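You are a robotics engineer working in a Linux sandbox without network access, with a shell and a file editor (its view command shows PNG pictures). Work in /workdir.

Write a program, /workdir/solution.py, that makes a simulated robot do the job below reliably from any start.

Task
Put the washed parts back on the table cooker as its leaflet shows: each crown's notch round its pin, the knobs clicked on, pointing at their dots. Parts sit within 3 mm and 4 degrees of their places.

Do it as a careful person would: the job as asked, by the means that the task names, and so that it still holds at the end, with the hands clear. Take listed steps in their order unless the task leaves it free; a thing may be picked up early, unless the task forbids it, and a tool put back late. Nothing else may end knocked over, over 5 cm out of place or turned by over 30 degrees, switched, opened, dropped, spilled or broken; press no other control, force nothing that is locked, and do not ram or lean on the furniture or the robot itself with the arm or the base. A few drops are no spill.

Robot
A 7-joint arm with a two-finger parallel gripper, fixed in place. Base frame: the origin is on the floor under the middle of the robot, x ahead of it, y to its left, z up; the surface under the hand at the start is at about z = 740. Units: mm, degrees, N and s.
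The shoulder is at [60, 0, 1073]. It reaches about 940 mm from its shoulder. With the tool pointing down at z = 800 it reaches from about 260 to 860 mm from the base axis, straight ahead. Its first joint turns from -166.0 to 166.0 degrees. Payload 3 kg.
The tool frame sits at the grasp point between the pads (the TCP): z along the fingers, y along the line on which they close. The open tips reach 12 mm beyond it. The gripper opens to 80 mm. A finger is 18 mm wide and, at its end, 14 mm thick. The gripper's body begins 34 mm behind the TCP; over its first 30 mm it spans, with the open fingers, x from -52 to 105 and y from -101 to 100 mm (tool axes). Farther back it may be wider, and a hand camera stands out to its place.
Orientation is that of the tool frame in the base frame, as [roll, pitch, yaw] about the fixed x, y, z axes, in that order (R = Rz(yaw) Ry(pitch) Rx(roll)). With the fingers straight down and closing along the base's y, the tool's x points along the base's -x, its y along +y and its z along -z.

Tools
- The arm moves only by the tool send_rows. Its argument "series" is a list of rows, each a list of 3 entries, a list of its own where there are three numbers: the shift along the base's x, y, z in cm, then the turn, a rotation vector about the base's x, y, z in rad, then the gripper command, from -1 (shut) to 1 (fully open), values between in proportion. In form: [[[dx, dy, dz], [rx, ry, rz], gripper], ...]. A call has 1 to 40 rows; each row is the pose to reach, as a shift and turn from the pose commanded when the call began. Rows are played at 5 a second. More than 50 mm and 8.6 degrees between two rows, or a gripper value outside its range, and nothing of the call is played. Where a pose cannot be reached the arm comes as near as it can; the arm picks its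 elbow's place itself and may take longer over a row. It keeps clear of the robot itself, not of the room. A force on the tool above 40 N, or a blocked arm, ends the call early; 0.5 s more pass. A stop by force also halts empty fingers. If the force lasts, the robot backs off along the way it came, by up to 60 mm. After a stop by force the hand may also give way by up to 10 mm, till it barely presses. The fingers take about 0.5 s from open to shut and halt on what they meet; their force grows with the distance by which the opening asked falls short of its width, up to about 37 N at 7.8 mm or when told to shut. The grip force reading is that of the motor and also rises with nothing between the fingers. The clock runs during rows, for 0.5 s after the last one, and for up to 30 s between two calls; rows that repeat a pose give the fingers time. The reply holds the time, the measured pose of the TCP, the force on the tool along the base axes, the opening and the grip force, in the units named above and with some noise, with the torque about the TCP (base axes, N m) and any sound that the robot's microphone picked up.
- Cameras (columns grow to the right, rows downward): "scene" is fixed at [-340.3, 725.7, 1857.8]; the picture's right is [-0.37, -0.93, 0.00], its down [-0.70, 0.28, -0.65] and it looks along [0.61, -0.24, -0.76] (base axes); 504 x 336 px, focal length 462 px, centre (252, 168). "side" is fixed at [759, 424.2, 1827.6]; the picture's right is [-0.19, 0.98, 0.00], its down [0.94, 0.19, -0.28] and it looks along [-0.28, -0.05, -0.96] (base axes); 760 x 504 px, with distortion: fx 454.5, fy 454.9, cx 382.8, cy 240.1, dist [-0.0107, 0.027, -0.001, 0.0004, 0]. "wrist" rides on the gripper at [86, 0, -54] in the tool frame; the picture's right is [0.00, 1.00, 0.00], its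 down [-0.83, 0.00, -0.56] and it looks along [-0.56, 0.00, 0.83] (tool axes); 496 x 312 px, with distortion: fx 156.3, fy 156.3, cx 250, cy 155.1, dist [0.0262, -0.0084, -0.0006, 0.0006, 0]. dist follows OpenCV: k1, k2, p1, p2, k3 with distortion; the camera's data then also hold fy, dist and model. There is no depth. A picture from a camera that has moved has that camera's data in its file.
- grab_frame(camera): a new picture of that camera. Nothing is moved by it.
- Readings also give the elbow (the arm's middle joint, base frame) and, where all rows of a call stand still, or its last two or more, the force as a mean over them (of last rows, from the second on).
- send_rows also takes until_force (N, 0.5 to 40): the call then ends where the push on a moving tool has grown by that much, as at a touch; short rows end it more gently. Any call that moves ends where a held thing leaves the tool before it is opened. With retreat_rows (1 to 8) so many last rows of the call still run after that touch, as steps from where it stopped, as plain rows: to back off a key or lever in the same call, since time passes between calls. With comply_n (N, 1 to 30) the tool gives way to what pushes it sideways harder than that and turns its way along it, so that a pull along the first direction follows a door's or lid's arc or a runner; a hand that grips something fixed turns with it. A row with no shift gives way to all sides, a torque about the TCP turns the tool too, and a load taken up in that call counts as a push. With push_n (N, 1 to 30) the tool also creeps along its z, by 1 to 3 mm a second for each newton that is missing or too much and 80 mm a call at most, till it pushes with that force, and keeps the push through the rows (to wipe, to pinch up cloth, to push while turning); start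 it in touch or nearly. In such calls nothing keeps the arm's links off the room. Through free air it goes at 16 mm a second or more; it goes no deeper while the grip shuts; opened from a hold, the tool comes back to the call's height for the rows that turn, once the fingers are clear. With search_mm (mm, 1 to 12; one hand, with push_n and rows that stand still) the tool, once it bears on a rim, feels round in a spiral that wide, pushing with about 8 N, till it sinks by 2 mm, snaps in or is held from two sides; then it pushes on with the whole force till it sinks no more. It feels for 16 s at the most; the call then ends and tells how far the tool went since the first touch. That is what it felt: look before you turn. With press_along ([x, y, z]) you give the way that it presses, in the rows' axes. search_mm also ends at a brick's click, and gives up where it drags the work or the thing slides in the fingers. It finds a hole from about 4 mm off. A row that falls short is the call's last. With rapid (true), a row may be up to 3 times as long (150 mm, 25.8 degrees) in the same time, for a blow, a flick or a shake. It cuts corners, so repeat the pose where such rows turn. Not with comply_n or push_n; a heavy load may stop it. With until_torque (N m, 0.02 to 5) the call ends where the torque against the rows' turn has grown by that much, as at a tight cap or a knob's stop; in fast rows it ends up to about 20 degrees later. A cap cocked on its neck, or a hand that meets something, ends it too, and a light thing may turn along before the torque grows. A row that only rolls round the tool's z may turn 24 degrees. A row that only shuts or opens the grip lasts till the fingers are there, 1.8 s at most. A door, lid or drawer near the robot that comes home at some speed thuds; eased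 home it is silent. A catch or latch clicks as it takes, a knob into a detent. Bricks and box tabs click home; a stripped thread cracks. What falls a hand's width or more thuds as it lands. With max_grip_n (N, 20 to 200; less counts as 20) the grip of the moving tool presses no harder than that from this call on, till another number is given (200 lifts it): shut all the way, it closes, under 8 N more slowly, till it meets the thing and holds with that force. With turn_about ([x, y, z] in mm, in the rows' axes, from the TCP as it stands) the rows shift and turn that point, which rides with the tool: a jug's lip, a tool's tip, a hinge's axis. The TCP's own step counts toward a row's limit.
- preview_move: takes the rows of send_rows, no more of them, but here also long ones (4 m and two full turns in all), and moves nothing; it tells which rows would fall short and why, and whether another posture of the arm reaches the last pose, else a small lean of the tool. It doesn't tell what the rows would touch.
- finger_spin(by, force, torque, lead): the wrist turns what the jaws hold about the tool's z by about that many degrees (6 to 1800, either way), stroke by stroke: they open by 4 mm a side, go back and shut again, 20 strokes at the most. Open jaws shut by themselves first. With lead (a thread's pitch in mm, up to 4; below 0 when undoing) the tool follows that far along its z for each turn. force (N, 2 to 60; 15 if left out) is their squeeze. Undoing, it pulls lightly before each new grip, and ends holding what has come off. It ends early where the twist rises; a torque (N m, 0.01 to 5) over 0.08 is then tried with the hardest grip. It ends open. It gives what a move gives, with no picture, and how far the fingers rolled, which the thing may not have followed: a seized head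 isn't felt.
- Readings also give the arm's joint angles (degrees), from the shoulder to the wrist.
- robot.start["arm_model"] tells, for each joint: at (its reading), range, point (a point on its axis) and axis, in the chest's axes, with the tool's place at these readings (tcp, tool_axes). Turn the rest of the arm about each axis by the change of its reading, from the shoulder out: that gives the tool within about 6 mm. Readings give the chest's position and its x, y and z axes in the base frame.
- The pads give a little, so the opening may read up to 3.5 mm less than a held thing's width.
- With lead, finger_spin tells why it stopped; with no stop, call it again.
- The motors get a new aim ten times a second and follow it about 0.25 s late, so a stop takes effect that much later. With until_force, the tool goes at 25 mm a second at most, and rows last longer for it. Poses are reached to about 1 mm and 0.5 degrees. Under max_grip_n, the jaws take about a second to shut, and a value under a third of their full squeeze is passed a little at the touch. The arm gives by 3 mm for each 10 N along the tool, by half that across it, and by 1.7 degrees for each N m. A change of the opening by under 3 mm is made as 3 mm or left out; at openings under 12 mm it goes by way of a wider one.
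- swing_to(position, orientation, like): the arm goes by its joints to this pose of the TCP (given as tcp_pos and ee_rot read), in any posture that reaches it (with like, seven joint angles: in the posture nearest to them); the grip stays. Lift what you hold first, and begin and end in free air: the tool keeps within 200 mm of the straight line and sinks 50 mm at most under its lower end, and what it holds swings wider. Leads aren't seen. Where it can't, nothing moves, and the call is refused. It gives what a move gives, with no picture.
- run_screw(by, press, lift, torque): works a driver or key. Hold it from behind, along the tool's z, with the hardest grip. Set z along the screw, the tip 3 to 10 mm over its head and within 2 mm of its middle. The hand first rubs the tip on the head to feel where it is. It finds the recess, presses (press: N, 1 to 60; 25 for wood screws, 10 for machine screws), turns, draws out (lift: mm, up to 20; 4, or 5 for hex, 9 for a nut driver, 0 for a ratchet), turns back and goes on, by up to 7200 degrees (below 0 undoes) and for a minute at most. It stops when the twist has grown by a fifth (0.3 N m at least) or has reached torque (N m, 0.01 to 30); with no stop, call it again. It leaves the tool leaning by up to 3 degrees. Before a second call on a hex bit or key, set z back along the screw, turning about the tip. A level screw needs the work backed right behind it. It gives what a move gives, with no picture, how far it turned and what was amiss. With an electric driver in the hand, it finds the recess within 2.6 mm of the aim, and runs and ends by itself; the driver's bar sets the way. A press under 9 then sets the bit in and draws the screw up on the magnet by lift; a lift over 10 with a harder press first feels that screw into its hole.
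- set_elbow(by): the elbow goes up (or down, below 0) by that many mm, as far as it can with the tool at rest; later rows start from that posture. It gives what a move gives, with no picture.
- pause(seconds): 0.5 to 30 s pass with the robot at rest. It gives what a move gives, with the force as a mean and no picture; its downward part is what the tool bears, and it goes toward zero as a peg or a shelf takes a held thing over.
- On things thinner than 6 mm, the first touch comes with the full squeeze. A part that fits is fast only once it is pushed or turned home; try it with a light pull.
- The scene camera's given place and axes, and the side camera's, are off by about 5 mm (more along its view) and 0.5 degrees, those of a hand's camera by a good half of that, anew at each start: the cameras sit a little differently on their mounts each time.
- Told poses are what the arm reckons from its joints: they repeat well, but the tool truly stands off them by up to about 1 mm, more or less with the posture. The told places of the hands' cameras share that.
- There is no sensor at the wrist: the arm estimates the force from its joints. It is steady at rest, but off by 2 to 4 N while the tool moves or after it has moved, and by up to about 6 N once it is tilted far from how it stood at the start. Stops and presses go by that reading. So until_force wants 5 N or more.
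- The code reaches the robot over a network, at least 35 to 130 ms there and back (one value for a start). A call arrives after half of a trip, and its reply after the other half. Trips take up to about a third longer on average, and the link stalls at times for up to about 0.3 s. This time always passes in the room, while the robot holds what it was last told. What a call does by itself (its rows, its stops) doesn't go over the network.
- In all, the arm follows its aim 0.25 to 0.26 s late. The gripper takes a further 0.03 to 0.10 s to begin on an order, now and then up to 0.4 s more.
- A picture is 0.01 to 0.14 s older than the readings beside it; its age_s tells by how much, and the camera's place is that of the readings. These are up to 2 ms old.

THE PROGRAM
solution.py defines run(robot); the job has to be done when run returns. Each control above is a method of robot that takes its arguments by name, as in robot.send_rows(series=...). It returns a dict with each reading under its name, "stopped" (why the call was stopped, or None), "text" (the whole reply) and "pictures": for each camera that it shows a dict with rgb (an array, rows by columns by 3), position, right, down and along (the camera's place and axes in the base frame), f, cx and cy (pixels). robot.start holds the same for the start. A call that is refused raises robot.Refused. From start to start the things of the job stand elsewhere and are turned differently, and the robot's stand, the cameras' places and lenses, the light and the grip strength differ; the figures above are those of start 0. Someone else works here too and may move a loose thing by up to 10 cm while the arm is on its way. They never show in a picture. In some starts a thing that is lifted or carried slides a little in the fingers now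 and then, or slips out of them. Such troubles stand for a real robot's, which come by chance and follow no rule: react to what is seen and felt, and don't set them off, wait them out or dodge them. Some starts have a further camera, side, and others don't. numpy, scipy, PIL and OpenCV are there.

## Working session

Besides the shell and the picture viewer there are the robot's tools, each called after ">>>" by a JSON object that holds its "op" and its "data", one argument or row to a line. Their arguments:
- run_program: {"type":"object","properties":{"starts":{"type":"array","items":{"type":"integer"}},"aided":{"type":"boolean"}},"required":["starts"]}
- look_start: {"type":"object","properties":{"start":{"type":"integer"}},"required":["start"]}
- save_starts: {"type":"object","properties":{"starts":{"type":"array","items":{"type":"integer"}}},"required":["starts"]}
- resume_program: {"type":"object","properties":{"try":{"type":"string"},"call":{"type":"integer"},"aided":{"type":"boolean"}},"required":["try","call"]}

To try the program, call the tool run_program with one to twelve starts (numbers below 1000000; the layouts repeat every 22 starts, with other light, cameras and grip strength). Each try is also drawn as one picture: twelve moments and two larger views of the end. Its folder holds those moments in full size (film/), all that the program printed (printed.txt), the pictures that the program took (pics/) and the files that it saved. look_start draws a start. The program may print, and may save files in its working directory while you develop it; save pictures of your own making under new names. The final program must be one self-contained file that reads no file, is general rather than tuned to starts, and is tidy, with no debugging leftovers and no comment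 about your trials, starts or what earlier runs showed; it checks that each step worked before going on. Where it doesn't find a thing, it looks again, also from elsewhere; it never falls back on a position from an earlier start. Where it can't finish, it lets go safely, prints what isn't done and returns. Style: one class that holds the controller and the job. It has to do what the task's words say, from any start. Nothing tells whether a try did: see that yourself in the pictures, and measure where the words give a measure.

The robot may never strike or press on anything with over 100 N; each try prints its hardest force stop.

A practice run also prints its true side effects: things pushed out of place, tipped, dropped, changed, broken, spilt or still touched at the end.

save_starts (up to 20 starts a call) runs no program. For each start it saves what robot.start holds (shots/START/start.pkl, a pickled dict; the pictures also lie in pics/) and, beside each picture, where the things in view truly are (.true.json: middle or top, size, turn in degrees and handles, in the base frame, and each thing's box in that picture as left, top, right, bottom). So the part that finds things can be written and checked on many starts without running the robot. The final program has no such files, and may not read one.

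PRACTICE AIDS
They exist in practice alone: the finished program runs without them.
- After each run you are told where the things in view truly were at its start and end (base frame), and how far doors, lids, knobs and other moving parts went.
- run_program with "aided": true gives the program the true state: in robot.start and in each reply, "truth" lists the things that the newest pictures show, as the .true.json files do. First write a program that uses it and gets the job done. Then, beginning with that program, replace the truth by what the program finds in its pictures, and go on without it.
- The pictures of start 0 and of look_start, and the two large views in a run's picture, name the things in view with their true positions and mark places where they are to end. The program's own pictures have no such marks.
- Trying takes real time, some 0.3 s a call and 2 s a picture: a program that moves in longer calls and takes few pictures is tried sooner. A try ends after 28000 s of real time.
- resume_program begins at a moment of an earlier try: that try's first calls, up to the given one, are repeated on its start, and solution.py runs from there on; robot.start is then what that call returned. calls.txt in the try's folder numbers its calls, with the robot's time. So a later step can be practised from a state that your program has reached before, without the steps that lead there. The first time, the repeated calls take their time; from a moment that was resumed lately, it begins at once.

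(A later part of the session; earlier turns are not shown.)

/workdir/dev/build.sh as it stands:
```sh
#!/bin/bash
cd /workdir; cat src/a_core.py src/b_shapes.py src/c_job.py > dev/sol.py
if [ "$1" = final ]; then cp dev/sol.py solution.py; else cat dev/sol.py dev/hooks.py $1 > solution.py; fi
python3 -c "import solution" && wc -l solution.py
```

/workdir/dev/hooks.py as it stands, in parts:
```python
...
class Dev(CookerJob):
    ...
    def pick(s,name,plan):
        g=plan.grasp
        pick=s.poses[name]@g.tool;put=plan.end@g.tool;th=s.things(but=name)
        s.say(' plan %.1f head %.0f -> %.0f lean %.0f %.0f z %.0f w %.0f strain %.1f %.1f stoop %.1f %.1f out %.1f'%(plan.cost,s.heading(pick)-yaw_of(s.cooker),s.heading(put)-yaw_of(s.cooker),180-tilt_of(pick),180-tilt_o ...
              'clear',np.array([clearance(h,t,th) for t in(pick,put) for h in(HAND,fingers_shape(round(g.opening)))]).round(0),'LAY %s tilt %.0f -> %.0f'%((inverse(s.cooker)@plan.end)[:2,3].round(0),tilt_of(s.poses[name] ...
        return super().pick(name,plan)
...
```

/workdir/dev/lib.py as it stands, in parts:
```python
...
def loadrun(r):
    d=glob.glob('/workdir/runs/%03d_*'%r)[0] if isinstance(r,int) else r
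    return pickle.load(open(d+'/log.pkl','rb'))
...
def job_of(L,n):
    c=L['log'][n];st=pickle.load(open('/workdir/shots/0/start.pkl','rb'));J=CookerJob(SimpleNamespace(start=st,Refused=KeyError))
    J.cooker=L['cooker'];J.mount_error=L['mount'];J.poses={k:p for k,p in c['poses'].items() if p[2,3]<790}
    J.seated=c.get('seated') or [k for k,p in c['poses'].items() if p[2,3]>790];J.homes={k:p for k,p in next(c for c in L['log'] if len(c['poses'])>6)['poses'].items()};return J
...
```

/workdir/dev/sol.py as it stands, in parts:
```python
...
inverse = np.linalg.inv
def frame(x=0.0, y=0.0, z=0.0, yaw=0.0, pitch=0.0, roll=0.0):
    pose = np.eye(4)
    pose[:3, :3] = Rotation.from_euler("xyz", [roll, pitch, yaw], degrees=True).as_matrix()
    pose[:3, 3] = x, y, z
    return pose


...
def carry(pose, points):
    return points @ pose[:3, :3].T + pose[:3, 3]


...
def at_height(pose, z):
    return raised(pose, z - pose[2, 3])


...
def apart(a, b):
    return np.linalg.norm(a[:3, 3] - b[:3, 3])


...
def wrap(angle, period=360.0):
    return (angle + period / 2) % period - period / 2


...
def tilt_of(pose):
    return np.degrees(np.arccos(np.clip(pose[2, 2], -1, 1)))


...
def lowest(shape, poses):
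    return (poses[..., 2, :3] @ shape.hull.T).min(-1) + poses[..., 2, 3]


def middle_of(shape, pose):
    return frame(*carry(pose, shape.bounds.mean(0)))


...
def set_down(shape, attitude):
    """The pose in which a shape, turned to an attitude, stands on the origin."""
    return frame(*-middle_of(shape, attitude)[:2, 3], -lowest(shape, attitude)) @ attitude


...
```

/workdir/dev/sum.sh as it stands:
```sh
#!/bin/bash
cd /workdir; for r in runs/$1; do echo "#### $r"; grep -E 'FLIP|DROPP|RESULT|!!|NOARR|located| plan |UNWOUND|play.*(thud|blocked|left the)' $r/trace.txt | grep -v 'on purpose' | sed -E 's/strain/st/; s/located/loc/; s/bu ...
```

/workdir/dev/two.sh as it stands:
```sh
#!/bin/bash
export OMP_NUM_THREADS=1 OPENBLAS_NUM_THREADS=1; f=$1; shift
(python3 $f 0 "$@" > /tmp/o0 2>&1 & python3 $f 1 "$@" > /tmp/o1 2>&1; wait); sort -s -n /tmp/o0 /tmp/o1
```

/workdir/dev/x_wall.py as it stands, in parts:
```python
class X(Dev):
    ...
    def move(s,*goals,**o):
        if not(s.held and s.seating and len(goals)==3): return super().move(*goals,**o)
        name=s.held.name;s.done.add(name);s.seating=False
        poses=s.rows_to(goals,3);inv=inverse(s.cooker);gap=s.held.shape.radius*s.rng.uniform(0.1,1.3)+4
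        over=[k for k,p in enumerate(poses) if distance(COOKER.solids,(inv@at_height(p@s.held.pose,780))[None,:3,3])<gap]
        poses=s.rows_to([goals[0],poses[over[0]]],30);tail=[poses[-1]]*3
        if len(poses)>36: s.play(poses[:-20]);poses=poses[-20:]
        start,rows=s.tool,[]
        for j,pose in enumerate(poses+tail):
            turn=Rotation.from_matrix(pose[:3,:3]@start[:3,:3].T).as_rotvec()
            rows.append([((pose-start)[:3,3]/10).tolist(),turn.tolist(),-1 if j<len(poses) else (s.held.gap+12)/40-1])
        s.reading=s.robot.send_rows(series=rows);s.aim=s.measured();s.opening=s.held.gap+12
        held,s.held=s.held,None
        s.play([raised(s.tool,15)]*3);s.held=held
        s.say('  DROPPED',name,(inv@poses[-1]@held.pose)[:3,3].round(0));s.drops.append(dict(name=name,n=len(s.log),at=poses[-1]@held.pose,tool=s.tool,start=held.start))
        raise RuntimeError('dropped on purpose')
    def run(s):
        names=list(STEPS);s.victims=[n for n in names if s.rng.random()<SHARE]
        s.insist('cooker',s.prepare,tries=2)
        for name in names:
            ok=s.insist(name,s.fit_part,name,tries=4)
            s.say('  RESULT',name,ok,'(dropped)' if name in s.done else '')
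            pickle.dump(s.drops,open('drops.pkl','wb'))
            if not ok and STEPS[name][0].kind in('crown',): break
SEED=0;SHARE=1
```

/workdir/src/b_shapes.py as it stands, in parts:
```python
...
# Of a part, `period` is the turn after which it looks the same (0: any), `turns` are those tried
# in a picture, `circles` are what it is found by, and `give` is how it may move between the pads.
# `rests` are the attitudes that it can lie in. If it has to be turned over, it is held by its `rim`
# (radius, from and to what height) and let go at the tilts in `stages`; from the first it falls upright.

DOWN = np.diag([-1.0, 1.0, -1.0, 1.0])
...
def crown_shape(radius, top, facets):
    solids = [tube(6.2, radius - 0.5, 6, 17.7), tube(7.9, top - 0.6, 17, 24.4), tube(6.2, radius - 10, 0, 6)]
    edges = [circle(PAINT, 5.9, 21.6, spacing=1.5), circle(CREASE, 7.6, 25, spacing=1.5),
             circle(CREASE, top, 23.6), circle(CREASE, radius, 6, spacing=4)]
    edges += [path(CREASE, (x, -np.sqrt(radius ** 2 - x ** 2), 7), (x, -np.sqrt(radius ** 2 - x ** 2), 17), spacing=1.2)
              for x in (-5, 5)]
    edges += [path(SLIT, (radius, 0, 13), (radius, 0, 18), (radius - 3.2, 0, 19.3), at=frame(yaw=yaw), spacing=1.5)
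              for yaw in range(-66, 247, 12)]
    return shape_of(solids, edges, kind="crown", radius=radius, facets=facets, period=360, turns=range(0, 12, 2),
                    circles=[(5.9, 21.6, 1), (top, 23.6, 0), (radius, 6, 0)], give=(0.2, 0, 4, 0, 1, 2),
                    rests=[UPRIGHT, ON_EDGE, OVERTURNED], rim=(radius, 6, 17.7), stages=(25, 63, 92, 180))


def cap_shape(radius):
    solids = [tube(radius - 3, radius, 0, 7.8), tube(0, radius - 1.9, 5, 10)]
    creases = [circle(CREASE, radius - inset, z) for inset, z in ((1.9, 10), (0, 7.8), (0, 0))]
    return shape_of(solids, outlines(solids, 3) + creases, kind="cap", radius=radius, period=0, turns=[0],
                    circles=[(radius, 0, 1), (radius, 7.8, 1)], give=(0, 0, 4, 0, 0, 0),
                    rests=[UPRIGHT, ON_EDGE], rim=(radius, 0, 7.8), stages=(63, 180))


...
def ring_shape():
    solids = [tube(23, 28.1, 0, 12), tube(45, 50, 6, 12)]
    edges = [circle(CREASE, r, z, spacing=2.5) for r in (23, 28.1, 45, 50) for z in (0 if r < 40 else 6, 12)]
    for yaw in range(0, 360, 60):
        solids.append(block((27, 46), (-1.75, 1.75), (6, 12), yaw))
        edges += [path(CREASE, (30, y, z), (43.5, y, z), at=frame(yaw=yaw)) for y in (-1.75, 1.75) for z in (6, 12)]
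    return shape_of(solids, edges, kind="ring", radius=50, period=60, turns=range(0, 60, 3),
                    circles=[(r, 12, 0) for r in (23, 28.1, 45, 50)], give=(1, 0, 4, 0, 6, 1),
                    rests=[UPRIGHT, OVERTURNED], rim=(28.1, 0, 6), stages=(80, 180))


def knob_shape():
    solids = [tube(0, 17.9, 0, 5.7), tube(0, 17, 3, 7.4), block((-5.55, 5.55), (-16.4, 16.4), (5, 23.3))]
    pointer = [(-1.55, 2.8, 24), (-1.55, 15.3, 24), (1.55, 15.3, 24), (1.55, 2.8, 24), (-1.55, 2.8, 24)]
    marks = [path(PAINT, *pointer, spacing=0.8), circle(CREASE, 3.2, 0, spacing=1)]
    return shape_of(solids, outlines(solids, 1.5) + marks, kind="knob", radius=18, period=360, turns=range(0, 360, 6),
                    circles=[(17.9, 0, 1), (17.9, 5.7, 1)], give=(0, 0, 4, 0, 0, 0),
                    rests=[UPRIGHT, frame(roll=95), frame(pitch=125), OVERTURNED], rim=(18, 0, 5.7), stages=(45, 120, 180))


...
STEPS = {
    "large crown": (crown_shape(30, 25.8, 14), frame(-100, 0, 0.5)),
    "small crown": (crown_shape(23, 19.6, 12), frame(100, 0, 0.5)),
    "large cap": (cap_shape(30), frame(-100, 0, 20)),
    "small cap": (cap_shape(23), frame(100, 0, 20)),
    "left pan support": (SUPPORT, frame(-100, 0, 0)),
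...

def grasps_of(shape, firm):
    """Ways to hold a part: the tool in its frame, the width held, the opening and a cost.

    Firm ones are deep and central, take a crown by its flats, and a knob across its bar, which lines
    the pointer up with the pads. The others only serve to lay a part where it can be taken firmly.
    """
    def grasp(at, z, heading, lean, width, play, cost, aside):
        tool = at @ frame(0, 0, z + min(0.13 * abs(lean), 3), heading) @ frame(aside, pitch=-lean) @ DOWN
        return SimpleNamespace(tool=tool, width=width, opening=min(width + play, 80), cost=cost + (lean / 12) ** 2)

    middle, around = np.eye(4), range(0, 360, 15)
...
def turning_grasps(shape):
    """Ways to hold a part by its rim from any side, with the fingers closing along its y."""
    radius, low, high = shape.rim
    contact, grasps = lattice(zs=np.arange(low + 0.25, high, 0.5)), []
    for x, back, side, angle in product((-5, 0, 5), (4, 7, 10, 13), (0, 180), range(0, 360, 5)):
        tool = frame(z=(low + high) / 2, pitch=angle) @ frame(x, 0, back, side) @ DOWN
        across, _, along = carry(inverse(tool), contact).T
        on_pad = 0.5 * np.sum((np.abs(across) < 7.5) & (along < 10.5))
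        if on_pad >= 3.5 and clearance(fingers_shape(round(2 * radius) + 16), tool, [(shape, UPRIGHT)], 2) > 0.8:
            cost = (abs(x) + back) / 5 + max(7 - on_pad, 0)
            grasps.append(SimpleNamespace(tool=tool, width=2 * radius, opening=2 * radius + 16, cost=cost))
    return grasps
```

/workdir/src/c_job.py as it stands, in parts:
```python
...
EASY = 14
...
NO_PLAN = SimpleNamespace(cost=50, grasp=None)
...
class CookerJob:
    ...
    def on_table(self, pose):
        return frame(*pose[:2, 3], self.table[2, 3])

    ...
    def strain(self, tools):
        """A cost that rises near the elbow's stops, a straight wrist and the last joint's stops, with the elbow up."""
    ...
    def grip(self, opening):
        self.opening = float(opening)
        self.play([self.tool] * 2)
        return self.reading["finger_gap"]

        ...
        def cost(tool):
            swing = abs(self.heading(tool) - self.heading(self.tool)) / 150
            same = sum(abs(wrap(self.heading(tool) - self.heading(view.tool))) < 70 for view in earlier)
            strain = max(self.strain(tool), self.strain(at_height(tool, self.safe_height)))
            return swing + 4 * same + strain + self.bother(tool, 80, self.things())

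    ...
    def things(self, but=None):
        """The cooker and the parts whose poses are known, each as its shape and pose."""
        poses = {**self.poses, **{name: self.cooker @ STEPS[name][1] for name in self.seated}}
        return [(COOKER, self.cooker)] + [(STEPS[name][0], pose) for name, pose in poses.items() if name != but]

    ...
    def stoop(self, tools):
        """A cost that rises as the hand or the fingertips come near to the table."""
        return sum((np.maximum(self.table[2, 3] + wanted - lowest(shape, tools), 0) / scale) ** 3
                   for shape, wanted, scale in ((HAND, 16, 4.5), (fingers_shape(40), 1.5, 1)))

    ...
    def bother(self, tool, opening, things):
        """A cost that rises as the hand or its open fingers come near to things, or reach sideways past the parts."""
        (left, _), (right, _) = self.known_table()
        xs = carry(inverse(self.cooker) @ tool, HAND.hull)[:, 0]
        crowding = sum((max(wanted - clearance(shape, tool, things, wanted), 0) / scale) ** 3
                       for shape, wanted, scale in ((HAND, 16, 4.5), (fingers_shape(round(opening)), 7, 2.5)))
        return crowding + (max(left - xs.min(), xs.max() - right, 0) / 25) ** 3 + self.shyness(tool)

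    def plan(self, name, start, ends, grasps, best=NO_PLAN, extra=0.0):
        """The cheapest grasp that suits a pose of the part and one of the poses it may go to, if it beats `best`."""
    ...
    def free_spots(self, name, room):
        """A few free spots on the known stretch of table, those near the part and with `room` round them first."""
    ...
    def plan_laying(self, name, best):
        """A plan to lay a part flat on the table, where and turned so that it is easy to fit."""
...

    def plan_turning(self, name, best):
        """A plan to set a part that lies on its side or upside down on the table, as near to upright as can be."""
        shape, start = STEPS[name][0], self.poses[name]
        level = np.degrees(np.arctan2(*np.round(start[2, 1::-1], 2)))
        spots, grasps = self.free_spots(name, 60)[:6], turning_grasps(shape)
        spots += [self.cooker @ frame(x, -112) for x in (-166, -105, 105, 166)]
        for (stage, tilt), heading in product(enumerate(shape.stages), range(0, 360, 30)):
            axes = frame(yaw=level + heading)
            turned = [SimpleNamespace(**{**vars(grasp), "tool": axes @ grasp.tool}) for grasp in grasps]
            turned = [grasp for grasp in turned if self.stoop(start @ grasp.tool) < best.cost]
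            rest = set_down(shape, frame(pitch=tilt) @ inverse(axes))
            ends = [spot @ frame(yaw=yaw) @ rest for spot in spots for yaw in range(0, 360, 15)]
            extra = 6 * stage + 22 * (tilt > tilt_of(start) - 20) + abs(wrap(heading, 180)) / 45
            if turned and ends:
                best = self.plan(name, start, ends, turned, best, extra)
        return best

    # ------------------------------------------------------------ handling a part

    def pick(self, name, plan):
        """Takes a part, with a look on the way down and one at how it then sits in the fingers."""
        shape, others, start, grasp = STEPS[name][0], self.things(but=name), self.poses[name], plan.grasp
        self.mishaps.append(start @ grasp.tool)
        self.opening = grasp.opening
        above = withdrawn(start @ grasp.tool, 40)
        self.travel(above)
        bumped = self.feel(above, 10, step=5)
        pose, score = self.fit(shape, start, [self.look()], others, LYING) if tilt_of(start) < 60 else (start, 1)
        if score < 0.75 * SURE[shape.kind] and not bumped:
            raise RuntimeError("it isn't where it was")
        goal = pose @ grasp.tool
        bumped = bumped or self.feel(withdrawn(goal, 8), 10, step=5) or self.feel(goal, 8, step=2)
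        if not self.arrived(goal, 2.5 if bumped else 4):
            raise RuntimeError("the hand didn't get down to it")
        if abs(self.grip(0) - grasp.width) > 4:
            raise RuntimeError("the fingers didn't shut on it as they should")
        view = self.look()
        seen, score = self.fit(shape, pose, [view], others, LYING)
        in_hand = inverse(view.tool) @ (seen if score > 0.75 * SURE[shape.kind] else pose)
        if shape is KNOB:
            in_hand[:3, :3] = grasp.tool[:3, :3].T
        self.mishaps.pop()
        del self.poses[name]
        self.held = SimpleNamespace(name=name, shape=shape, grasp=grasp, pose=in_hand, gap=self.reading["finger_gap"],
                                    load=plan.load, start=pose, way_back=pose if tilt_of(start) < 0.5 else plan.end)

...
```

```bash
cd /workdir; python3 - <<'E'
p='src/b_shapes.py';s=open(p).read()
s=s.replace("stages=(25, 63, 92, 180))","stages=(25, 63, 92))").replace("stages=(63, 180))","stages=(63,))").replace("stages=(80, 180))","stages=(80,))").replace("stages=(45, 120, 180))","stages=(45, 120))")
s=s.replace("is how it may move between the pads.","is how it may move between the pads.").replace("let go at the tilts in `stages`; from the first it falls upright.","let go at one of the tilts in `stages`; from under 90 it falls upright.")
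s=s.replace("return SimpleNamespace(tool=tool, width=width, opening=min(width + play, 80), cost=cost + (lean / 12) ** 2)","return grasp_with(tool, width, play, cost + (lean / 12) ** 2)")
s=s.replace('''            cost = (abs(x) + back) / 5 + max(7 - on_pad, 0)
            grasps.append(SimpleNamespace(tool=tool, width=2 * radius, opening=2 * radius + 16, cost=cost))
    return grasps
''','''            grasps.append(grasp_with(tool, 2 * radius, 16, (abs(x) + back) / 5 + max(7 - on_pad, 0)))
    return grasps


def shifting_grasps(shape, pose):
    """Ways to take a part from above just as it lies; it may turn between the pads, and so get narrower."""
    centre, grasps = at_height(middle_of(shape, pose), lowest(shape, pose) + 15), []
    for heading, lean, aside in product(range(0, 360, 15), (0, 5, -5, 10, -10, 20, -20), (0, 5, -5)):
        tool = inverse(pose) @ centre @ frame(yaw=heading) @ frame(aside, pitch=-lean) @ DOWN
        across = carry(inverse(tool), shape.hull)[:, 1]
        if np.ptp(across) < 68:
            tool = tool @ frame(y=(across.min() + across.max()) / 2)
            grasps.append(grasp_with(tool, np.ptp(across), 12, abs(aside) / 2 + (lean / 12) ** 2, shrinks=40))
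    return grasps
''')
s=s.replace('''def grasps_of(shape, firm):
    """Ways to hold a part: the tool in its frame, the width held, the opening and a cost.
''','''def grasp_with(tool, width, play, cost, shrinks=4):
    """A way to hold a part: the tool in its frame, the opening before, the gaps at which it is held, and a cost."""
    return SimpleNamespace(tool=tool, opening=min(width + play, 80), gaps=(max(width - shrinks, 2), width + 4), cost=cost)


def grasps_of(shape, firm):
    """Ways to hold a part by its upper side.
''')
open(p,'w').write(s)
p='src/c_job.py';s=open(p).read()
old=s[s.index("    def plan_turning"):s.index("    # ------------------------------------------------------------ handling")]
new='''    def plan_turning(self, name, best):
        """A plan to set a part that lies on its side or upside down as near to upright as can be, or else to shift it.

        At the cooker's front corners the hand can lean furthest, as it hangs over the edge there.
        """
        shape, start = STEPS[name][0], self.poses[name]
        level = np.degrees(np.arctan2(*np.round(start[2, 1::-1], 2)))
        spots = self.free_spots(name, 60)[:6] + [self.cooker @ frame(x, -117) for x in (-171, 171)]
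        places, grasps = [spot @ frame(yaw=yaw) for spot in spots for yaw in range(0, 360, 15)], turning_grasps(shape)
        for tilt, heading in product(shape.stages, range(0, 360, 30)):
            axes = frame(yaw=level + heading)
            turned = [SimpleNamespace(**{**vars(grasp), "tool": axes @ grasp.tool}) for grasp in grasps]
            turned = [grasp for grasp in turned if self.stoop(start @ grasp.tool) < best.cost]
            if turned and tilt < tilt_of(start) - 20:
                ends = places @ set_down(shape, frame(pitch=tilt) @ inverse(axes))
                best = self.plan(name, start, ends, turned, best, tilt / 30 + 12 * (tilt > 90) + abs(wrap(heading, 180)) / 45)
        ends = [place @ set_down(shape, start) for place in places[::3] if apart(self.on_table(place), self.on_table(start)) > 60]
        grasps = shifting_grasps(shape, start)
        return self.plan(name, start, ends, grasps, best, 28) if ends and grasps else best

'''
s=s.replace(old,new)
s=s.replace("        if abs(self.grip(0) - grasp.width) > 4:","        if not grasp.gaps[0] < self.grip(0) < grasp.gaps[1]:")
open(p,'w').write(s)
E
sed -i 's/g.tool\[2,3\],g.width,/g.tool[2,3],g.gaps[1]-4,/' dev/hooks.py; dev/build.sh;  cat > dev/dbg.py <<'E'
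exec(open('/workdir/dev/lib.py').read())
def test(run,name,t,c,yaw,tilt):
    L=loadrun('/workdir/runs/'+run);shape=STEPS[name][0]
    n=next(k for k,c in enumerate(L['log']) if c['t']>=t);J=job_of(L,n-1)
    fs=[f for f in L['fits'] if f['kind']==shape.kind and f['views'] and max(f['views'])<=n and abs(tilt_of(f['pose'])-tilt)<3 and np.linalg.norm(middle_of(shape,f['pose'])[:3,3]-c)<3]
    pose=J.poses[name]=fs[-1]['pose'];t0=time.time();plan=NO_PLAN
    if tilt<85: plan=J.plan_laying(name,plan)
    if plan.cost>EASY: plan=J.plan_turning(name,plan)
    if plan is NO_PLAN: print(run,name,'NONE');return
    g=plan.grasp;a,b=pose@g.tool,plan.end@g.tool;th=J.things(but=name)
    print(run,name,'tilt %.0f -> %.0f'%(tilt_of(pose),tilt_of(plan.end)),'cost %.1f'%plan.cost,'at',(inverse(J.cooker)@middle_of(shape,plan.end))[:3,3].round(0),'lean %.0f %.0f'%(180-tilt_of(a),180-tilt_of(b)),'g %.1f'%g.cost,np.array([[J.strain(t),J.stoop(t),J.bother(t,g.opening,th)] for t in(a,b)]).round(0).tolist(),'%.0fs'%(time.time()-t0),flush=True)
test('029_start44','large cap',441,(430.3,255.5,745.8),0,180)
test('029_start44','large cap',924,(489.6,215.9,746),0,178)
test('029_start44','left knob',1932,(373.3,381.5,752.3),0,125)
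test('029_start35','large crown',164,(204,579.5,753),0,180)
test('029_start30','large crown',173,(325.7,628.6,753),0,180)
test('029_start30','small crown',451,(568.7,298,757),0,158)
E
python3 dev/dbg.py; dev/two.sh dev/cover3.py
```

```text
1455 solution.py
029_start44 large cap tilt 180 -> 180 cost 28.0 at [ -60. -238.  -57.] lean 0 0 g 0.0 [[0.0, 0.0, 0.0], [0.0, 0.0, 0.0]] 3s
029_start44 large cap tilt 178 -> 63 cost 30.4 at [ 171. -117.   29.] lean 28 87 g 5.5 [[0.0, 2.0, 12.0], [0.0, 0.0, 7.0]] 2s
029_start44 left knob tilt 124 -> 124 cost 31.1 at [-212. -230.  -50.] lean 5 5 g 0.2 [[0.0, 0.0, 2.0], [0.0, 0.0, 0.0]] 4s
029_start35 large crown tilt 180 -> 63 cost 12.2 at [-171. -117.   29.] lean 25 92 g 3.5 [[0.0, 0.0, 3.0], [0.0, 0.0, 2.0]] 8s
029_start30 large crown tilt 180 -> 92 cost 23.0 at [-171. -117.   30.] lean 10 78 g 0.8 [[0.0, 0.0, 2.0], [0.0, 0.0, 3.0]] 15s
029_start30 small crown tilt 158 -> 63 cost 32.1 at [ 171. -117.   23.] lean 23 77 g 5.5 [[11.0, 0.0, 10.0], [0.0, 0.0, 2.0]] 11s
024_start0 large crown tilt 90 -> 25 cost 5.8 at [-171. -117.   20.] lean 0 65 g 0.8 [[0.0, 0.0, 4.0], [0.0, 0.0, 0.0]] 7s
024_start0 large crown tilt 180 -> 63 cost 13.7 at [-171. -117.   29.] lean 25 92 g 3.5 [[1.0, 0.0, 1.0], [0.0, 0.0, 5.0]] 8s
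024_start0 small crown tilt 90 -> 25 cost 20.4 at [-171. -117.   17.] lean 0 65 g 2.0 [[0.0, 0.0, 17.0], [0.0, 0.0, 0.0]] 5s
024_start0 small crown tilt 180 -> 92 cost 25.5 at [ 171. -117.   23.] lean 5 83 g 1.8 [[1.0, 0.0, 0.0], [0.0, 0.0, 5.0]] 14s
024_start0 large cap tilt 180 -> 180 cost 31.4 at [ -20. -238.  -57.] lean 5 5 g 0.2 [[1.0, 0.0, 2.0], [0.0, 0.0, 0.0]] 3s
024_start0 small cap tilt 180 -> 63 cost 27.1 at [ 171. -117.   23.] lean 30 87 g 5.5 [[0.0, 5.0, 1.0], [0.0, 0.0, 9.0]] 3s
024_start0 coffee pot ring tilt 180 -> 80 cost 17.5 at [ 171. -117.   49.] lean 0 100 g 6.5 [[1.0, 0.0, 0.0], [0.0, 2.0, 6.0]] 2s
024_start0 left knob tilt 95 -> 95 cost 28.0 at [ -92. -230.  -45.] lean 0 0 g 0.0 [[0.0, 0.0, 0.0], [0.0, 0.0, 0.0]] 3s
024_start0 left knob tilt 125 -> 45 cost 5.3 at [ 171. -117.   21.] lean 45 35 g 3.5 [[0.0, 0.0, 0.0], [0.0, 0.0, 0.0]] 3s
024_start0 left knob tilt 180 -> 120 cost 19.4 at [ 171. -117.   16.] lean 0 60 g 2.3 [[0.0, 0.0, 0.0], [0.0, 0.0, 0.0]] 6s
024_start21 large crown tilt 90 -> 63 cost 5.2 at [-171. -117.   29.] lean 0 27 g 2.0 [[0.0, 0.0, 1.0], [0.0, 0.0, 0.0]] 7s
024_start21 large crown tilt 180 -> 92 cost 18.6 at [ 171. -117.   30.] lean 20 68 g 0.8 [[0.0, 0.0, 0.0], [0.0, 1.0, 0.0]] 14s
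024_start21 small crown tilt 90 -> 90 cost 39.5 at [ -56. -249.  -40.] lean 5 5 g 2.7 [[1.0, 0.0, 5.0], [2.0, 0.0, 0.0]] 7s
024_start21 small crown tilt 180 -> 92 cost 34.1 at [-171. -117.   23.] lean 0 88 g 7.1 [[3.0, 0.0, 0.0], [0.0, 0.0, 2.0]] 12s
024_start21 large cap tilt 180 -> 180 cost 28.7 at [  -9. -242.  -57.] lean 10 10 g 0.7 [[0.0, 0.0, 0.0], [0.0, 0.0, 0.0]] 3s
024_start21 small cap tilt 180 -> 63 cost 16.2 at [-171. -117.   23.] lean 25 92 g 4.5 [[0.0, 1.0, 0.0], [2.0, 0.0, 4.0]] 4s
024_start21 coffee pot ring tilt 180 -> 80 cost 18.8 at [ 171. -117.   49.] lean 0 100 g 6.5 [[0.0, 0.0, 0.0], [0.0, 2.0, 6.0]] 3s
024_start21 left knob tilt 95 -> 45 cost 21.6 at [ 171. -117.   21.] lean 5 45 g 5.0 [[8.0, 0.0, 6.0], [0.0, 0.0, 1.0]] 4s
024_start21 left knob tilt 125 -> 45 cost 24.7 at [-171. -117.   21.] lean 25 90 g 6.5 [[12.0, 1.0, 0.0], [0.0, 0.0, 2.0]] 3s
024_start21 left knob tilt 180 -> 120 cost 23.2 at [-171. -117.   19.] lean 0 60 g 2.9 [[2.0, 0.0, 0.0], [0.0, 0.0, 1.0]] 11s
027_start13 large crown tilt 90 -> 25 cost 3.8 at [-171. -117.   20.] lean 5 70 g 2.0 [[0.0, 0.0, 1.0], [0.0, 0.0, 0.0]] 6s
027_start13 large crown tilt 180 -> 63 cost 12.4 at [-171. -117.   29.] lean 25 92 g 2.4 [[1.0, 0.0, 2.0], [0.0, 0.0, 3.0]] 9s
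027_start13 small crown tilt 90 -> 25 cost 36.0 at [-171. -117.   17.] lean 0 65 g 3.0 [[1.0, 0.0, 30.0], [0.0, 0.0, 0.0]] 7s
027_start13 small crown tilt 180 -> 180 cost 28.7 at [-296. -201.  -50.] lean 10 10 g 0.7 [[0.0, 0.0, 0.0], [0.0, 0.0, 0.0]] 18s
027_start13 large cap tilt 180 -> 63 cost 24.5 at [ 171. -117.   29.] lean 30 87 g 5.5 [[3.0, 5.0, 0.0], [0.0, 0.0, 7.0]] 4s
027_start13 small cap tilt 180 -> 180 cost 28.2 at [-296. -241.  -57.] lean 5 5 g 0.2 [[0.0, 0.0, 0.0], [0.0, 0.0, 0.0]] 3s
027_start13 coffee pot ring tilt 180 -> 80 cost 18.0 at [ 171. -117.   49.] lean 0 100 g 6.5 [[0.0, 0.0, 0.0], [0.0, 2.0, 6.0]] 3s
027_start13 left knob tilt 95 -> 95 cost 42.2 at [-161. -226.  -45.] lean 5 5 g 0.2 [[11.0, 0.0, 2.0], [0.0, 0.0, 0.0]] 5s
027_start13 left knob tilt 125 -> 125 cost 40.9 at [-201. -226.  -51.] lean 5 5 g 0.2 [[10.0, 0.0, 2.0], [0.0, 0.0, 0.0]] 5s
027_start13 left knob tilt 180 -> 120 cost 20.3 at [-171. -117.   13.] lean 5 65 g 3.3 [[0.0, 0.0, 0.0], [0.0, 0.0, 0.0]] 7s
027_start27 large crown tilt 90 -> 63 cost 5.0 at [ 171. -117.   29.] lean 30 27 g 1.4 [[0.0, 0.0, 1.0], [0.0, 0.0, 0.0]] 6s
027_start27 large crown tilt 180 -> 63 cost 10.1 at [ 171. -117.   29.] lean 30 87 g 2.5 [[0.0, 0.0, 0.0], [0.0, 0.0, 2.0]] 10s
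027_start27 small crown tilt 90 -> 63 cost 2.9 at [ 171. -117.   23.] lean 5 22 g 0.8 [[0.0, 0.0, 0.0], [0.0, 0.0, 0.0]] 6s
027_start27 small crown tilt 180 -> 92 cost 19.6 at [ 171. -117.   23.] lean 10 78 g 1.8 [[1.0, 0.0, 0.0], [0.0, 0.0, 0.0]] 14s
027_start27 large cap tilt 180 -> 180 cost 28.0 at [  11. -232.  -57.] lean 0 0 g 0.0 [[0.0, 0.0, 0.0], [0.0, 0.0, 0.0]] 3s
027_start27 small cap tilt 180 -> 180 cost 28.0 at [-276. -219.  -57.] lean 0 0 g 0.0 [[0.0, 0.0, 0.0], [0.0, 0.0, 0.0]] 3s
027_start27 coffee pot ring tilt 180 -> 80 cost 17.1 at [ 171. -117.   49.] lean 0 100 g 6.5 [[0.0, 0.0, 0.0], [0.0, 2.0, 6.0]] 2s
027_start27 left knob tilt 95 -> 95 cost 28.0 at [-201. -224.  -45.] lean 0 0 g 0.0 [[0.0, 0.0, 0.0], [0.0, 0.0, 0.0]] 3s
027_start27 left knob tilt 125 -> 45 cost 7.4 at [ 171. -117.   21.] lean 5 75 g 2.9 [[0.0, 0.0, 0.0], [0.0, 0.0, 1.0]] 5s
027_start27 left knob tilt 180 -> 120 cost 19.1 at [ 171. -117.   16.] lean 0 60 g 2.3 [[0.0, 0.0, 0.0], [0.0, 0.0, 0.0]] 6s
```

```bash
cd /workdir; python3 - <<'E'
p='src/c_job.py';s=open(p).read()
old=s[s.index("    def plan_turning"):s.index("    # ------------------------------------------------------------ handling")]
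new='''    def plan_turning(self, name, best):
        """A plan to set a part that lies on its side or upside down as near to upright as can be.

        The hand can lean furthest at the cooker's front corners, so a part that is hard to turn is first taken there.
        """
        shape, start = STEPS[name][0], self.poses[name]
        level, grasps = np.degrees(np.arctan2(*np.round(start[2, 1::-1], 2))), turning_grasps(shape)
        turns = np.array([frame(yaw=yaw) for yaw in range(0, 360, 15)])
        corners = [self.cooker @ frame(x, -117) for x in (-171, 171)]
        places = np.vstack([spot @ turns for spot in corners + self.free_spots(name, 60)[:6]])
        for tilt, heading in product(shape.stages, range(0, 360, 30)):
            axes = frame(yaw=level + heading)
            turned = [SimpleNamespace(**{**vars(grasp), "tool": axes @ grasp.tool}) for grasp in grasps]
            turned = [grasp for grasp in turned if self.stoop(start @ grasp.tool) < best.cost]
            if turned and tilt < tilt_of(start) - 20:
                ends = places @ set_down(shape, frame(pitch=tilt) @ inverse(axes))
                best = self.plan(name, start, ends, turned, best, tilt / 10 + 8 * (tilt > 90) + abs(wrap(heading, 180)) / 45)
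        grasps = shifting_grasps(shape, start)
        if best.cost < 30 or not grasps or any(apart(corner, middle_of(shape, start)) < 55 for corner in corners):
            return best
        return self.plan(name, start, np.vstack([corner @ turns for corner in corners]) @ set_down(shape, start), grasps, best)

'''
s=s.replace(old,new)
open(p,'w').write(s)
E
dev/build.sh dev/x_wall.py; sed -i 's/SEED=0;SHARE=1/SEED=1;SHARE=1/' dev/x_wall.py; python3 - <<'E'
p='/workdir/dev/x_wall.py';s=open(p).read()
s=s.replace("s.victims=[n for n in names if s.rng.random()<SHARE]","s.victims=[n for n in names if s.rng.random()<SHARE and 'support' not in n]").replace("gap=s.held.shape.radius*s.rng.uniform(0.1,1.3)+4","gap=s.held.shape.radius*s.rng.uniform(0.1,.8)+2")
open(p,'w').write(s)
E
dev/build.sh dev/x_wall.py; python3 dev/dbg.py
```

```text
1490 solution.py
1490 solution.py
029_start44 large cap tilt 180 -> 180 cost 4.1 at [ 171. -117.    5.] lean 0 0 g 0.0 [[0.0, 0.0, 0.0], [0.0, 0.0, 4.0]] 12s
029_start44 large cap tilt 178 -> 178 cost 7.1 at [ 171. -117.    6.] lean 0 0 g 0.0 [[0.0, 3.0, 0.0], [0.0, 0.0, 4.0]] 4s
029_start44 left knob tilt 124 -> 124 cost 9.2 at [-171. -117.   12.] lean 5 5 g 0.2 [[0.0, 0.0, 2.0], [0.0, 0.0, 7.0]] 8s
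029_start35 large crown tilt 180 -> 63 cost 16.4 at [-171. -117.   29.] lean 25 92 g 3.5 [[0.0, 0.0, 3.0], [0.0, 0.0, 2.0]] 10s
029_start30 large crown tilt 180 -> 92 cost 25.1 at [-171. -117.   30.] lean 10 78 g 0.8 [[0.0, 0.0, 2.0], [0.0, 0.0, 3.0]] 17s
029_start30 small crown tilt 158 -> 63 cost 36.3 at [ 171. -117.   23.] lean 23 77 g 5.5 [[11.0, 0.0, 10.0], [0.0, 0.0, 2.0]] 12s
```

>>> {"op": "run_program", "data": {
  "starts": [44,49,57],
  "aided": true
}}

```text
start 44: the program ran to its end; ended at 1502 s after 440 calls; force stops 0; side effects: hob small crown on the floor; picture: runs/030_start44/film.png
truly, at the start (base frame, mm): large burner crown middle [268.0, 581.0, 752.0], turned -44.0 degrees; large burner cap middle [481.0, 241.0, 745.0], turned -13.0 degrees; pan support middle [432.0, 749.0, 762.0], turned -126.0 degrees; small burner crown middle [406.0, 319.0, 752.0], turned -169.0 degrees; small burner cap middle [262.0, 434.0, 745.0], turned 140.0 degrees; pan support middle [829.0, 251.0, 762.0], turned 138.0 degrees; coffee pot ring middle [708.0, 131.0, 746.0], turned 119.0 degrees; cooker knob middle [333.0, 411.0, 752.0], turned -162.0 degrees; cooker knob middle [567.0, 190.0, 752.0], turned -164.0 degrees; glass peg middle [168.0, 698.0, 801.0], turned 135.0 degrees; drain stopper middle [100.0, 638.0, 752.0], turned 135.0 degrees; glass peg middle [199.0, 730.0, 801.0], turned 135.0 degrees
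truly, at the end (base frame, mm): large burner crown middle [517.0, 525.0, 815.0], turned -45.0 degrees; large burner cap middle [481.0, 241.0, 745.0], turned -13.0 degrees; pan support middle [432.0, 749.0, 762.0], turned -126.0 degrees; small burner crown middle [277.0, -162.0, 12.0], turned 147.0 degrees; small burner cap middle [262.0, 434.0, 745.0], turned 140.0 degrees; pan support middle [829.0, 251.0, 762.0], turned 138.0 degrees; coffee pot ring middle [708.0, 131.0, 746.0], turned 119.0 degrees; cooker knob middle [333.0, 411.0, 752.0], turned -162.0 degrees; cooker knob middle [567.0, 190.0, 752.0], turned -164.0 degrees; table cooker middle [577.0, 443.0, 780.0], turned -45.0 degrees; cooker leaflet middle [821.0, 630.0, 873.0], turned -47.0 degrees; red scrap tray middle [988.0, -23.0, 752.0], turned -45.0 degrees
large crown: dropped on purpose
small crown: dropped on purpose
small crown: it wasn't found
small crown: the arm didn't arrive (out of reach)
small crown: the arm didn't arrive (out of reach)

start 49: the program ran to its end; ended at 1334 s after 374 calls; force stops 3, the hardest at 40 N; side effects: none; picture: runs/030_start49/film.png
truly, at the start (base frame, mm): large burner crown middle [570.0, 204.0, 752.0], turned -163.0 degrees; large burner cap middle [570.0, -227.0, 745.0], turned -75.0 degrees; pan support middle [791.0, 183.0, 762.0], turned 21.0 degrees; small burner crown middle [576.0, -127.0, 752.0], turned -125.0 degrees; small burner cap middle [560.0, 33.0, 745.0], turned 10.0 degrees; pan support middle [741.0, -449.0, 762.0], turned -171.0 degrees; coffee pot ring middle [575.0, -425.0, 746.0], turned 12.0 degrees; cooker knob middle [575.0, -55.0, 752.0], turned -112.0 degrees; cooker knob middle [543.0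, -308.0, 752.0], turned -43.0 degrees; drain stopper middle [572.0, 330.0, 752.0], turned 90.0 degrees; glass peg middle [662.0, 325.0, 801.0], turned 90.0 degrees; peg tip middle [572.0, 420.0, 750.0], turned 90.0 degrees; glass peg middle [707.0, 325.0, 801.0], turned 90.0 degrees
truly, at the end (base frame, mm): large burner crown middle [791.0, -49.0, 815.0], turned -88.0 degrees; large burner cap middle [570.0, -227.0, 745.0], turned -75.0 degrees; pan support middle [791.0, 183.0, 762.0], turned 21.0 degrees; small burner crown middle [634.0, -332.0, 763.0], turned 63.0 degrees; small burner cap middle [560.0, 33.0, 745.0], turned 10.0 degrees; pan support middle [741.0, -449.0, 762.0], turned -171.0 degrees; coffee pot ring middle [575.0, -425.0, 746.0], turned 12.0 degrees; cooker knob middle [575.0, -55.0, 752.0], turned -112.0 degrees; cooker knob middle [543.0, -308.0, 752.0], turned -43.0 degrees; table cooker middle [779.0, -149.0, 780.0], turned -88.0 degrees; cooker leaflet middle [1041.0, -79.0, 873.0], turned -88.0 degrees
large crown: dropped on purpose
small crown: dropped on purpose
small crown: the fingers didn't shut on it as they should
small crown: the fingers didn't shut on it as they should
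small crown: the fingers didn't shut on it as they should

start 57: the program ran to its end; ended at 1719 s after 468 calls; force stops 0; side effects: hob small crown on the floor; picture: runs/030_start57/film.png
truly, at the start (base frame, mm): large burner crown middle [203.0, 553.0, 752.0], turned 24.0 degrees; large burner cap middle [349.0, 151.0, 745.0], turned 145.0 degrees; pan support middle [327.0, 728.0, 762.0], turned -142.0 degrees; small burner crown middle [283.0, 258.0, 752.0], turned -74.0 degrees; small burner cap middle [146.0, 360.0, 745.0], turned -84.0 degrees; pan support middle [706.0, 221.0, 762.0], turned 47.0 degrees; coffee pot ring middle [538.0, 24.0, 746.0], turned 10.0 degrees; cooker knob middle [225.0, 322.0, 752.0], turned -73.0 degrees; cooker knob middle [455.0, 108.0, 752.0], turned -76.0 degrees; table cooker middle [436.0, 372.0, 780.0], turned -45.0 degrees
truly, at the end (base frame, mm): large burner crown middle [377.0, 454.0, 815.0], turned -45.0 degrees; large burner cap middle [349.0, 151.0, 745.0], turned 145.0 degrees; pan support middle [327.0, 728.0, 762.0], turned -142.0 degrees; small burner crown middle [226.0, 1154.0, 22.0], turned -49.0 degrees; small burner cap middle [146.0, 360.0, 745.0], turned -84.0 degrees; pan support middle [706.0, 221.0, 762.0], turned 47.0 degrees; coffee pot ring middle [538.0, 24.0, 746.0], turned 10.0 degrees; cooker knob middle [225.0, 322.0, 752.0], turned -73.0 degrees; cooker knob middle [455.0, 108.0, 752.0], turned -76.0 degrees; table cooker middle [436.0, 372.0, 780.0], turned -45.0 degrees; cooker leaflet middle [618.0, 566.0, 873.0], turned -49.0 degrees
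large crown: dropped on purpose
large crown: the arm didn't arrive (out of reach)
small crown: dropped on purpose
small crown: it wasn't found
small crown: it wasn't found
small crown: it wasn't found
```

```bash
cd /workdir; dev/sum.sh '030_*'; grep -B3 -A25 'limit' runs/030_start49/trace.txt | grep -v examine | cut -c1-220 | head -60
```

```text
#### runs/030_start44
 62 loc [266.4 581.8 753. ] yaw -45 tilt 0 [('large crown', [268, 581, 752], -44, 0)]
 62 plan 1.1 head 155 -> 154 lean 0 0 z 21 w 60 clear [25. 25. 25. 7.] 
 80 DROPPED large crown [-211. -70. 25.]
 146 loc [329.7 617.3 753. ] yaw 0 tilt 180 [('large crown', [331, 617, 752], 155, 180)]
 146 plan 19.3 head 21 -> 135 lean 25 63 z 8 w 60.4 clear [13. 25. 20. 18.] 
 230 loc [618.4 249.2 832.3] yaw 96 tilt 90 [('large crown', [620, 249, 831], 5, 90)]
 230 plan 3.3 head 141 -> 135 lean 45 20 z 15 w 60 clear [19. 17. 25. 18.] LAY [ 244. -242.] tilt 90 -> 25 
 322 loc [591.2 114. 753. ] yaw 92 tilt 0 [('large crown', [592, 113, 752], 92, 0)]
 322 plan 2 head 163 -> 26 lean 0 0 z 21 w 60 clear [25. 16. 25. 7.] 
 351 RESULT large crown True (dropped)
 369 loc [404.4 319.2 753. ] yaw -169 tilt 0 [('small crown', [406, 319, 752], -169, 0)]
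 369 plan 2.8 head 86 -> 210 lean 0 0 z 21 w 46 clear [24. 25. 25. 6.] 
 389 play 3 z 873.5 want 873.6 gap 55.7 thud 
 389 DROPPED small crown [ 10. -150. 35.]
 748 !! it wasn't found
 1089 NOARRIVE want [914. 419. 888.] head -26 tilt 0 off [123.8 -78.2 -0.2 0. -0.1 3.1] q [38.3, 79.6, -55.4, 27.4, 54.5, 84.4, 19] time_s: 1089.1 | tcp_pos: [790.9, 339.
 1089 !! the arm didn't arrive (out of reach)
 1498 NOARRIVE want [914. 418. 888.] head -26 tilt 0 off [123.3 -77.3 -0.5 -0.1 -0.1 3.4] q [33.1, 76.5, -33, 25.3, 32.3, 81.9, 22.9] time_s: 1498.5 | tcp_pos: [791.9, 34
 1498 !! the arm didn't arrive (out of reach)
 1502 RESULT small crown False (dropped)
#### runs/030_start49
 58 loc [569.3 205.1 752.9] yaw -163 tilt 0 [('large crown', [570, 204, 752], -163, 0)]
 58 plan 2.9 head 159 -> 231 lean 0 0 z 21 w 60 clear [25. 25. 25. 7.] 
 77 DROPPED large crown [-205. -90. 25.]
 136 loc [696.2 127.6 752.9] yaw -90 tilt 180 [('large crown', [697, 126, 752], 151, 180)]
 136 plan 27.9 head 31 -> 225 lean 5 83 z -1 w 60 st 0 0 stoop 0 0 out 1.1 clear [13. 5. 15. 21.] 
 239 loc [624.2 252.2 752.9] yaw -63 tilt 0 [('large crown', [626, 251, 752], -63, 0)]
 239 plan 7.2 head 181 -> 154 lean 10 10 z 22 w 60 st 0 0 stoop 0 0 out 5.2 clear [12. 25. 25. 7.] 
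 273 RESULT large crown True (dropped)
 287 loc [ 575. -126.1 752.9] yaw -124 tilt 0 [('small crown', [576, -127, 752], -125, 0)]
 287 plan 1 head 85 -> 120 lean 5 5 z 22 w 46 st 0 0.1 stoop 0 0 out 0 clear [17. 9. 25. 7.] 
 306 DROPPED small crown [ 10. -158. 36.]
 377 loc [ 509.8 -158.6 752.9] yaw 14 tilt 180 [('small crown', [510, -159, 752], -32, 180)]
 377 plan 19 head 108 -> 120 lean 35 53 z 9 w 46 st 0 0 stoop 0.3 0 out 0 clear [20. 11. 22. 11.] 
 493 loc [ 681. -332.7 825.1] yaw 32 tilt 90 [('small crown', [681, -334, 825], -59, 90)]
 493 plan 3.9 head 122 -> 120 lean 20 45 z 14 w 46 clear [25. 15. 25. 6.] 
 563 loc [ 663.8 -319.9 814.9] yaw 90 tilt 180 [('small crown', [664, -321, 814], -46, 0)]
 563 plan 10.1 head -64 -> 120 lean 70 47 z 6 w 46.1 clear [14. 6. 25. 7.] 
 794 loc [ 781.2 -246.6 814.9] yaw 135 tilt 180 [('table cooker', [771, -145, 780], -90, 0)]
 794 plan 20.8 head 116 -> -60 lean 30 87 z 6 w 46 st 0 0 stoop 0 0 out 4.4 clear [10. 4. 9. 19.] 
 829 !! the fingers didn't shut on it as they should
 918 loc [ 783.5 -247.8 814.9] yaw 135 tilt 180 [('table cooker', [773, -147, 780], -90, 0)]
 918 plan 21.6 head 141 -> -60 lean 30 87 z 6 w 46 st 0 0 stoop 0 0 out 4.4 clear [10. 4. 9. 19.] 
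 955 !! the fingers didn't shut on it as they should
 1044 loc [ 671.5 -329.3 814.9] yaw -37 tilt 180 [('small crown', [671, -330, 814], 108, 180)]
 1044 plan 11.6 head 136 -> -60 lean 50 67 z 4 w 46.3 clear [23. 6. 16. 8.] 
 1167 loc [ 624.6 -325.7 752.9] yaw 0 tilt 180 [('small crown', [626, -326, 752], 23, 0)]
 1167 plan 20.2 head 103 -> -60 lean 30 87 z 6 w 46 st 1.6 0 stoop 2.4 0 out 0 clear [17. 12. 9. 19.] 
 1296 loc [ 790.6 -250.6 814.9] yaw 90 tilt 180 [('table cooker', [777, -150, 780], -88, 0)]
 1296 plan 20.9 head 25 -> -60 lean 15 73 z 5 w 46.3 clear [25. 5. 14. 13.] 
 1330 !! the fingers didn't shut on it as they should
 1334 RESULT small crown False (dropped)
#### runs/030_start57
 64 loc [201.4 553.6 753.1] yaw 24 tilt 0 [('large crown', [203, 553, 752], 24, 0)]
 64 plan 0.8 head 172 -> 103 lean 5 5 z 22 w 60 clear [18. 25. 25. 7.] 
 83 DROPPED large crown [-220. -33. 25.]
 139 loc [202.2 592.8 753.1] yaw 1 tilt 180 [('large crown', [203, 593, 752], 79, 180)]
 139 plan 18.2 head 222 -> 225 lean 10 78 z 8 w 60 clear [18. 25. 15. 19.] 
 260 loc [240.3 415.4 833.3] yaw 173 tilt 89 [('large crown', [241, 415, 832], 79, 90)]
 260 plan 3.3 head 213 -> 210 lean 29 35 z 14 w 60 clear [20. 19. 25. 7.] 
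 362 NOARRIVE want [253. 493. 888.] head 11 tilt 0 off [ 27.7 -33.5 -0.1 0. -0.1 36.9] q [163.8, -81.6, -89.9, 128.6, -83.4, 84.9, 69.1] time_s: 362.2 | tcp_pos: [281.6, 
 362 !! the arm didn't arrive (out of reach)
 371 UNWOUND [163.8, -81.5, -89.9, 128.7, -83.4, 84.8, 69.2] [1.9, -35.7, 0.2, 156.3, 0, 59.5, 2.3] None
 441 loc [240.3 422.8 815.1] yaw 98 tilt 0 [('large crown', [241, 422, 814], 98, 0)]
 441 plan 1.2 head 220 -> 77 lean 0 0 z 21 w 60 clear [25. 9. 25. 7.] 
 466 RESULT large crown True (dropped)
 477 loc [281.4 257.4 753.1] yaw -74 tilt 0 [('small crown', [283, 258, 752], -74, 0)]
 477 plan 13.1 head 91 -> 90 lean 5 5 z 22 w 46 st 0.2 1.4 stoop 0 0 out 7.5 clear [ 7. 24. 25. 25.] LAY [ -36. -240.] tilt 0 -> 0 
 511 loc [249.6 239.1 753.1] yaw -76 tilt 0 [('small crown', [251, 239, 752], -75, 0)]
 511 plan 0.9 head 59 -> 90 lean 10 10 z 22 w 46 clear [16. 25. 25. 7.] 
 528 DROPPED small crown [ 12. -155. 35.]
 908 !! it wasn't found
 1371 !! it wasn't found
 1715 !! it wasn't found
 1719 RESULT small crown False (dropped)
  794  located [ 781.2 -246.6  814.9] yaw 135 tilt 180 [('table cooker', [771.0, -145.0, 780.0], -90.0, 0)]
  794   misfit [  6.8  23.9 180.  103.7]
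  794  plan 20.8 head 116 -> -60 lean 30 87 z 6 w 46 strain 0.0 0.0 stoop 0.0 0.0 out 4.4 clear [10.  4.  9. 19.]  cpu 345
  829   play 2 z 824.7 want 821.8 gap 13.3   in row 1: the force on the tool passed its limit at 40 N (the readings are from af
  829   grip 0 13.3 0.1
  829 !! the fingers didn't shut on it as they should
  833 == small crown cpu 345
--
  918  located [ 783.5 -247.8  814.9] yaw 135 tilt 180 [('table cooker', [773.0, -147.0, 780.0], -90.0, 0)]
  918   misfit [  5.7  23.9 180.  107.5]
  918  plan 21.6 head 141 -> -60 lean 30 87 z 6 w 46 strain 0.0 0.0 stoop 0.0 0.0 out 4.4 clear [10.  4.  9. 19.]  cpu 408
  955   play 2 z 825.3 want 821.4 gap 18.5   in row 1: the force on the tool passed its limit at 40 N (the readings are from af
  955   grip 0 18.5 0.1
  955 !! the fingers didn't shut on it as they should
  959 == small crown cpu 408
--
 1296  located [ 790.6 -250.6  814.9] yaw 90 tilt 180 [('table cooker', [777.0, -150.0, 780.0], -88.0, 0)]
 1296   misfit [  7.8  23.9 180.  103. ]
 1296  plan 20.9 head 25 -> -60 lean 15 73 z 5 w 46 strain 0.0 0.0 stoop 0.0 0.0 out 0.3 clear [25.  5. 14. 13.]  cpu 602
 1330   play 2 z 824.9 want 821.8 gap 29.2   in row 1: the force on the tool passed its limit at 40 N (the readings are from af
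 1330   grip 0 29.2 0.1
 1330 !! the fingers didn't shut on it as they should
 1334   RESULT small crown False (dropped)
 1334 end cpu 602
```

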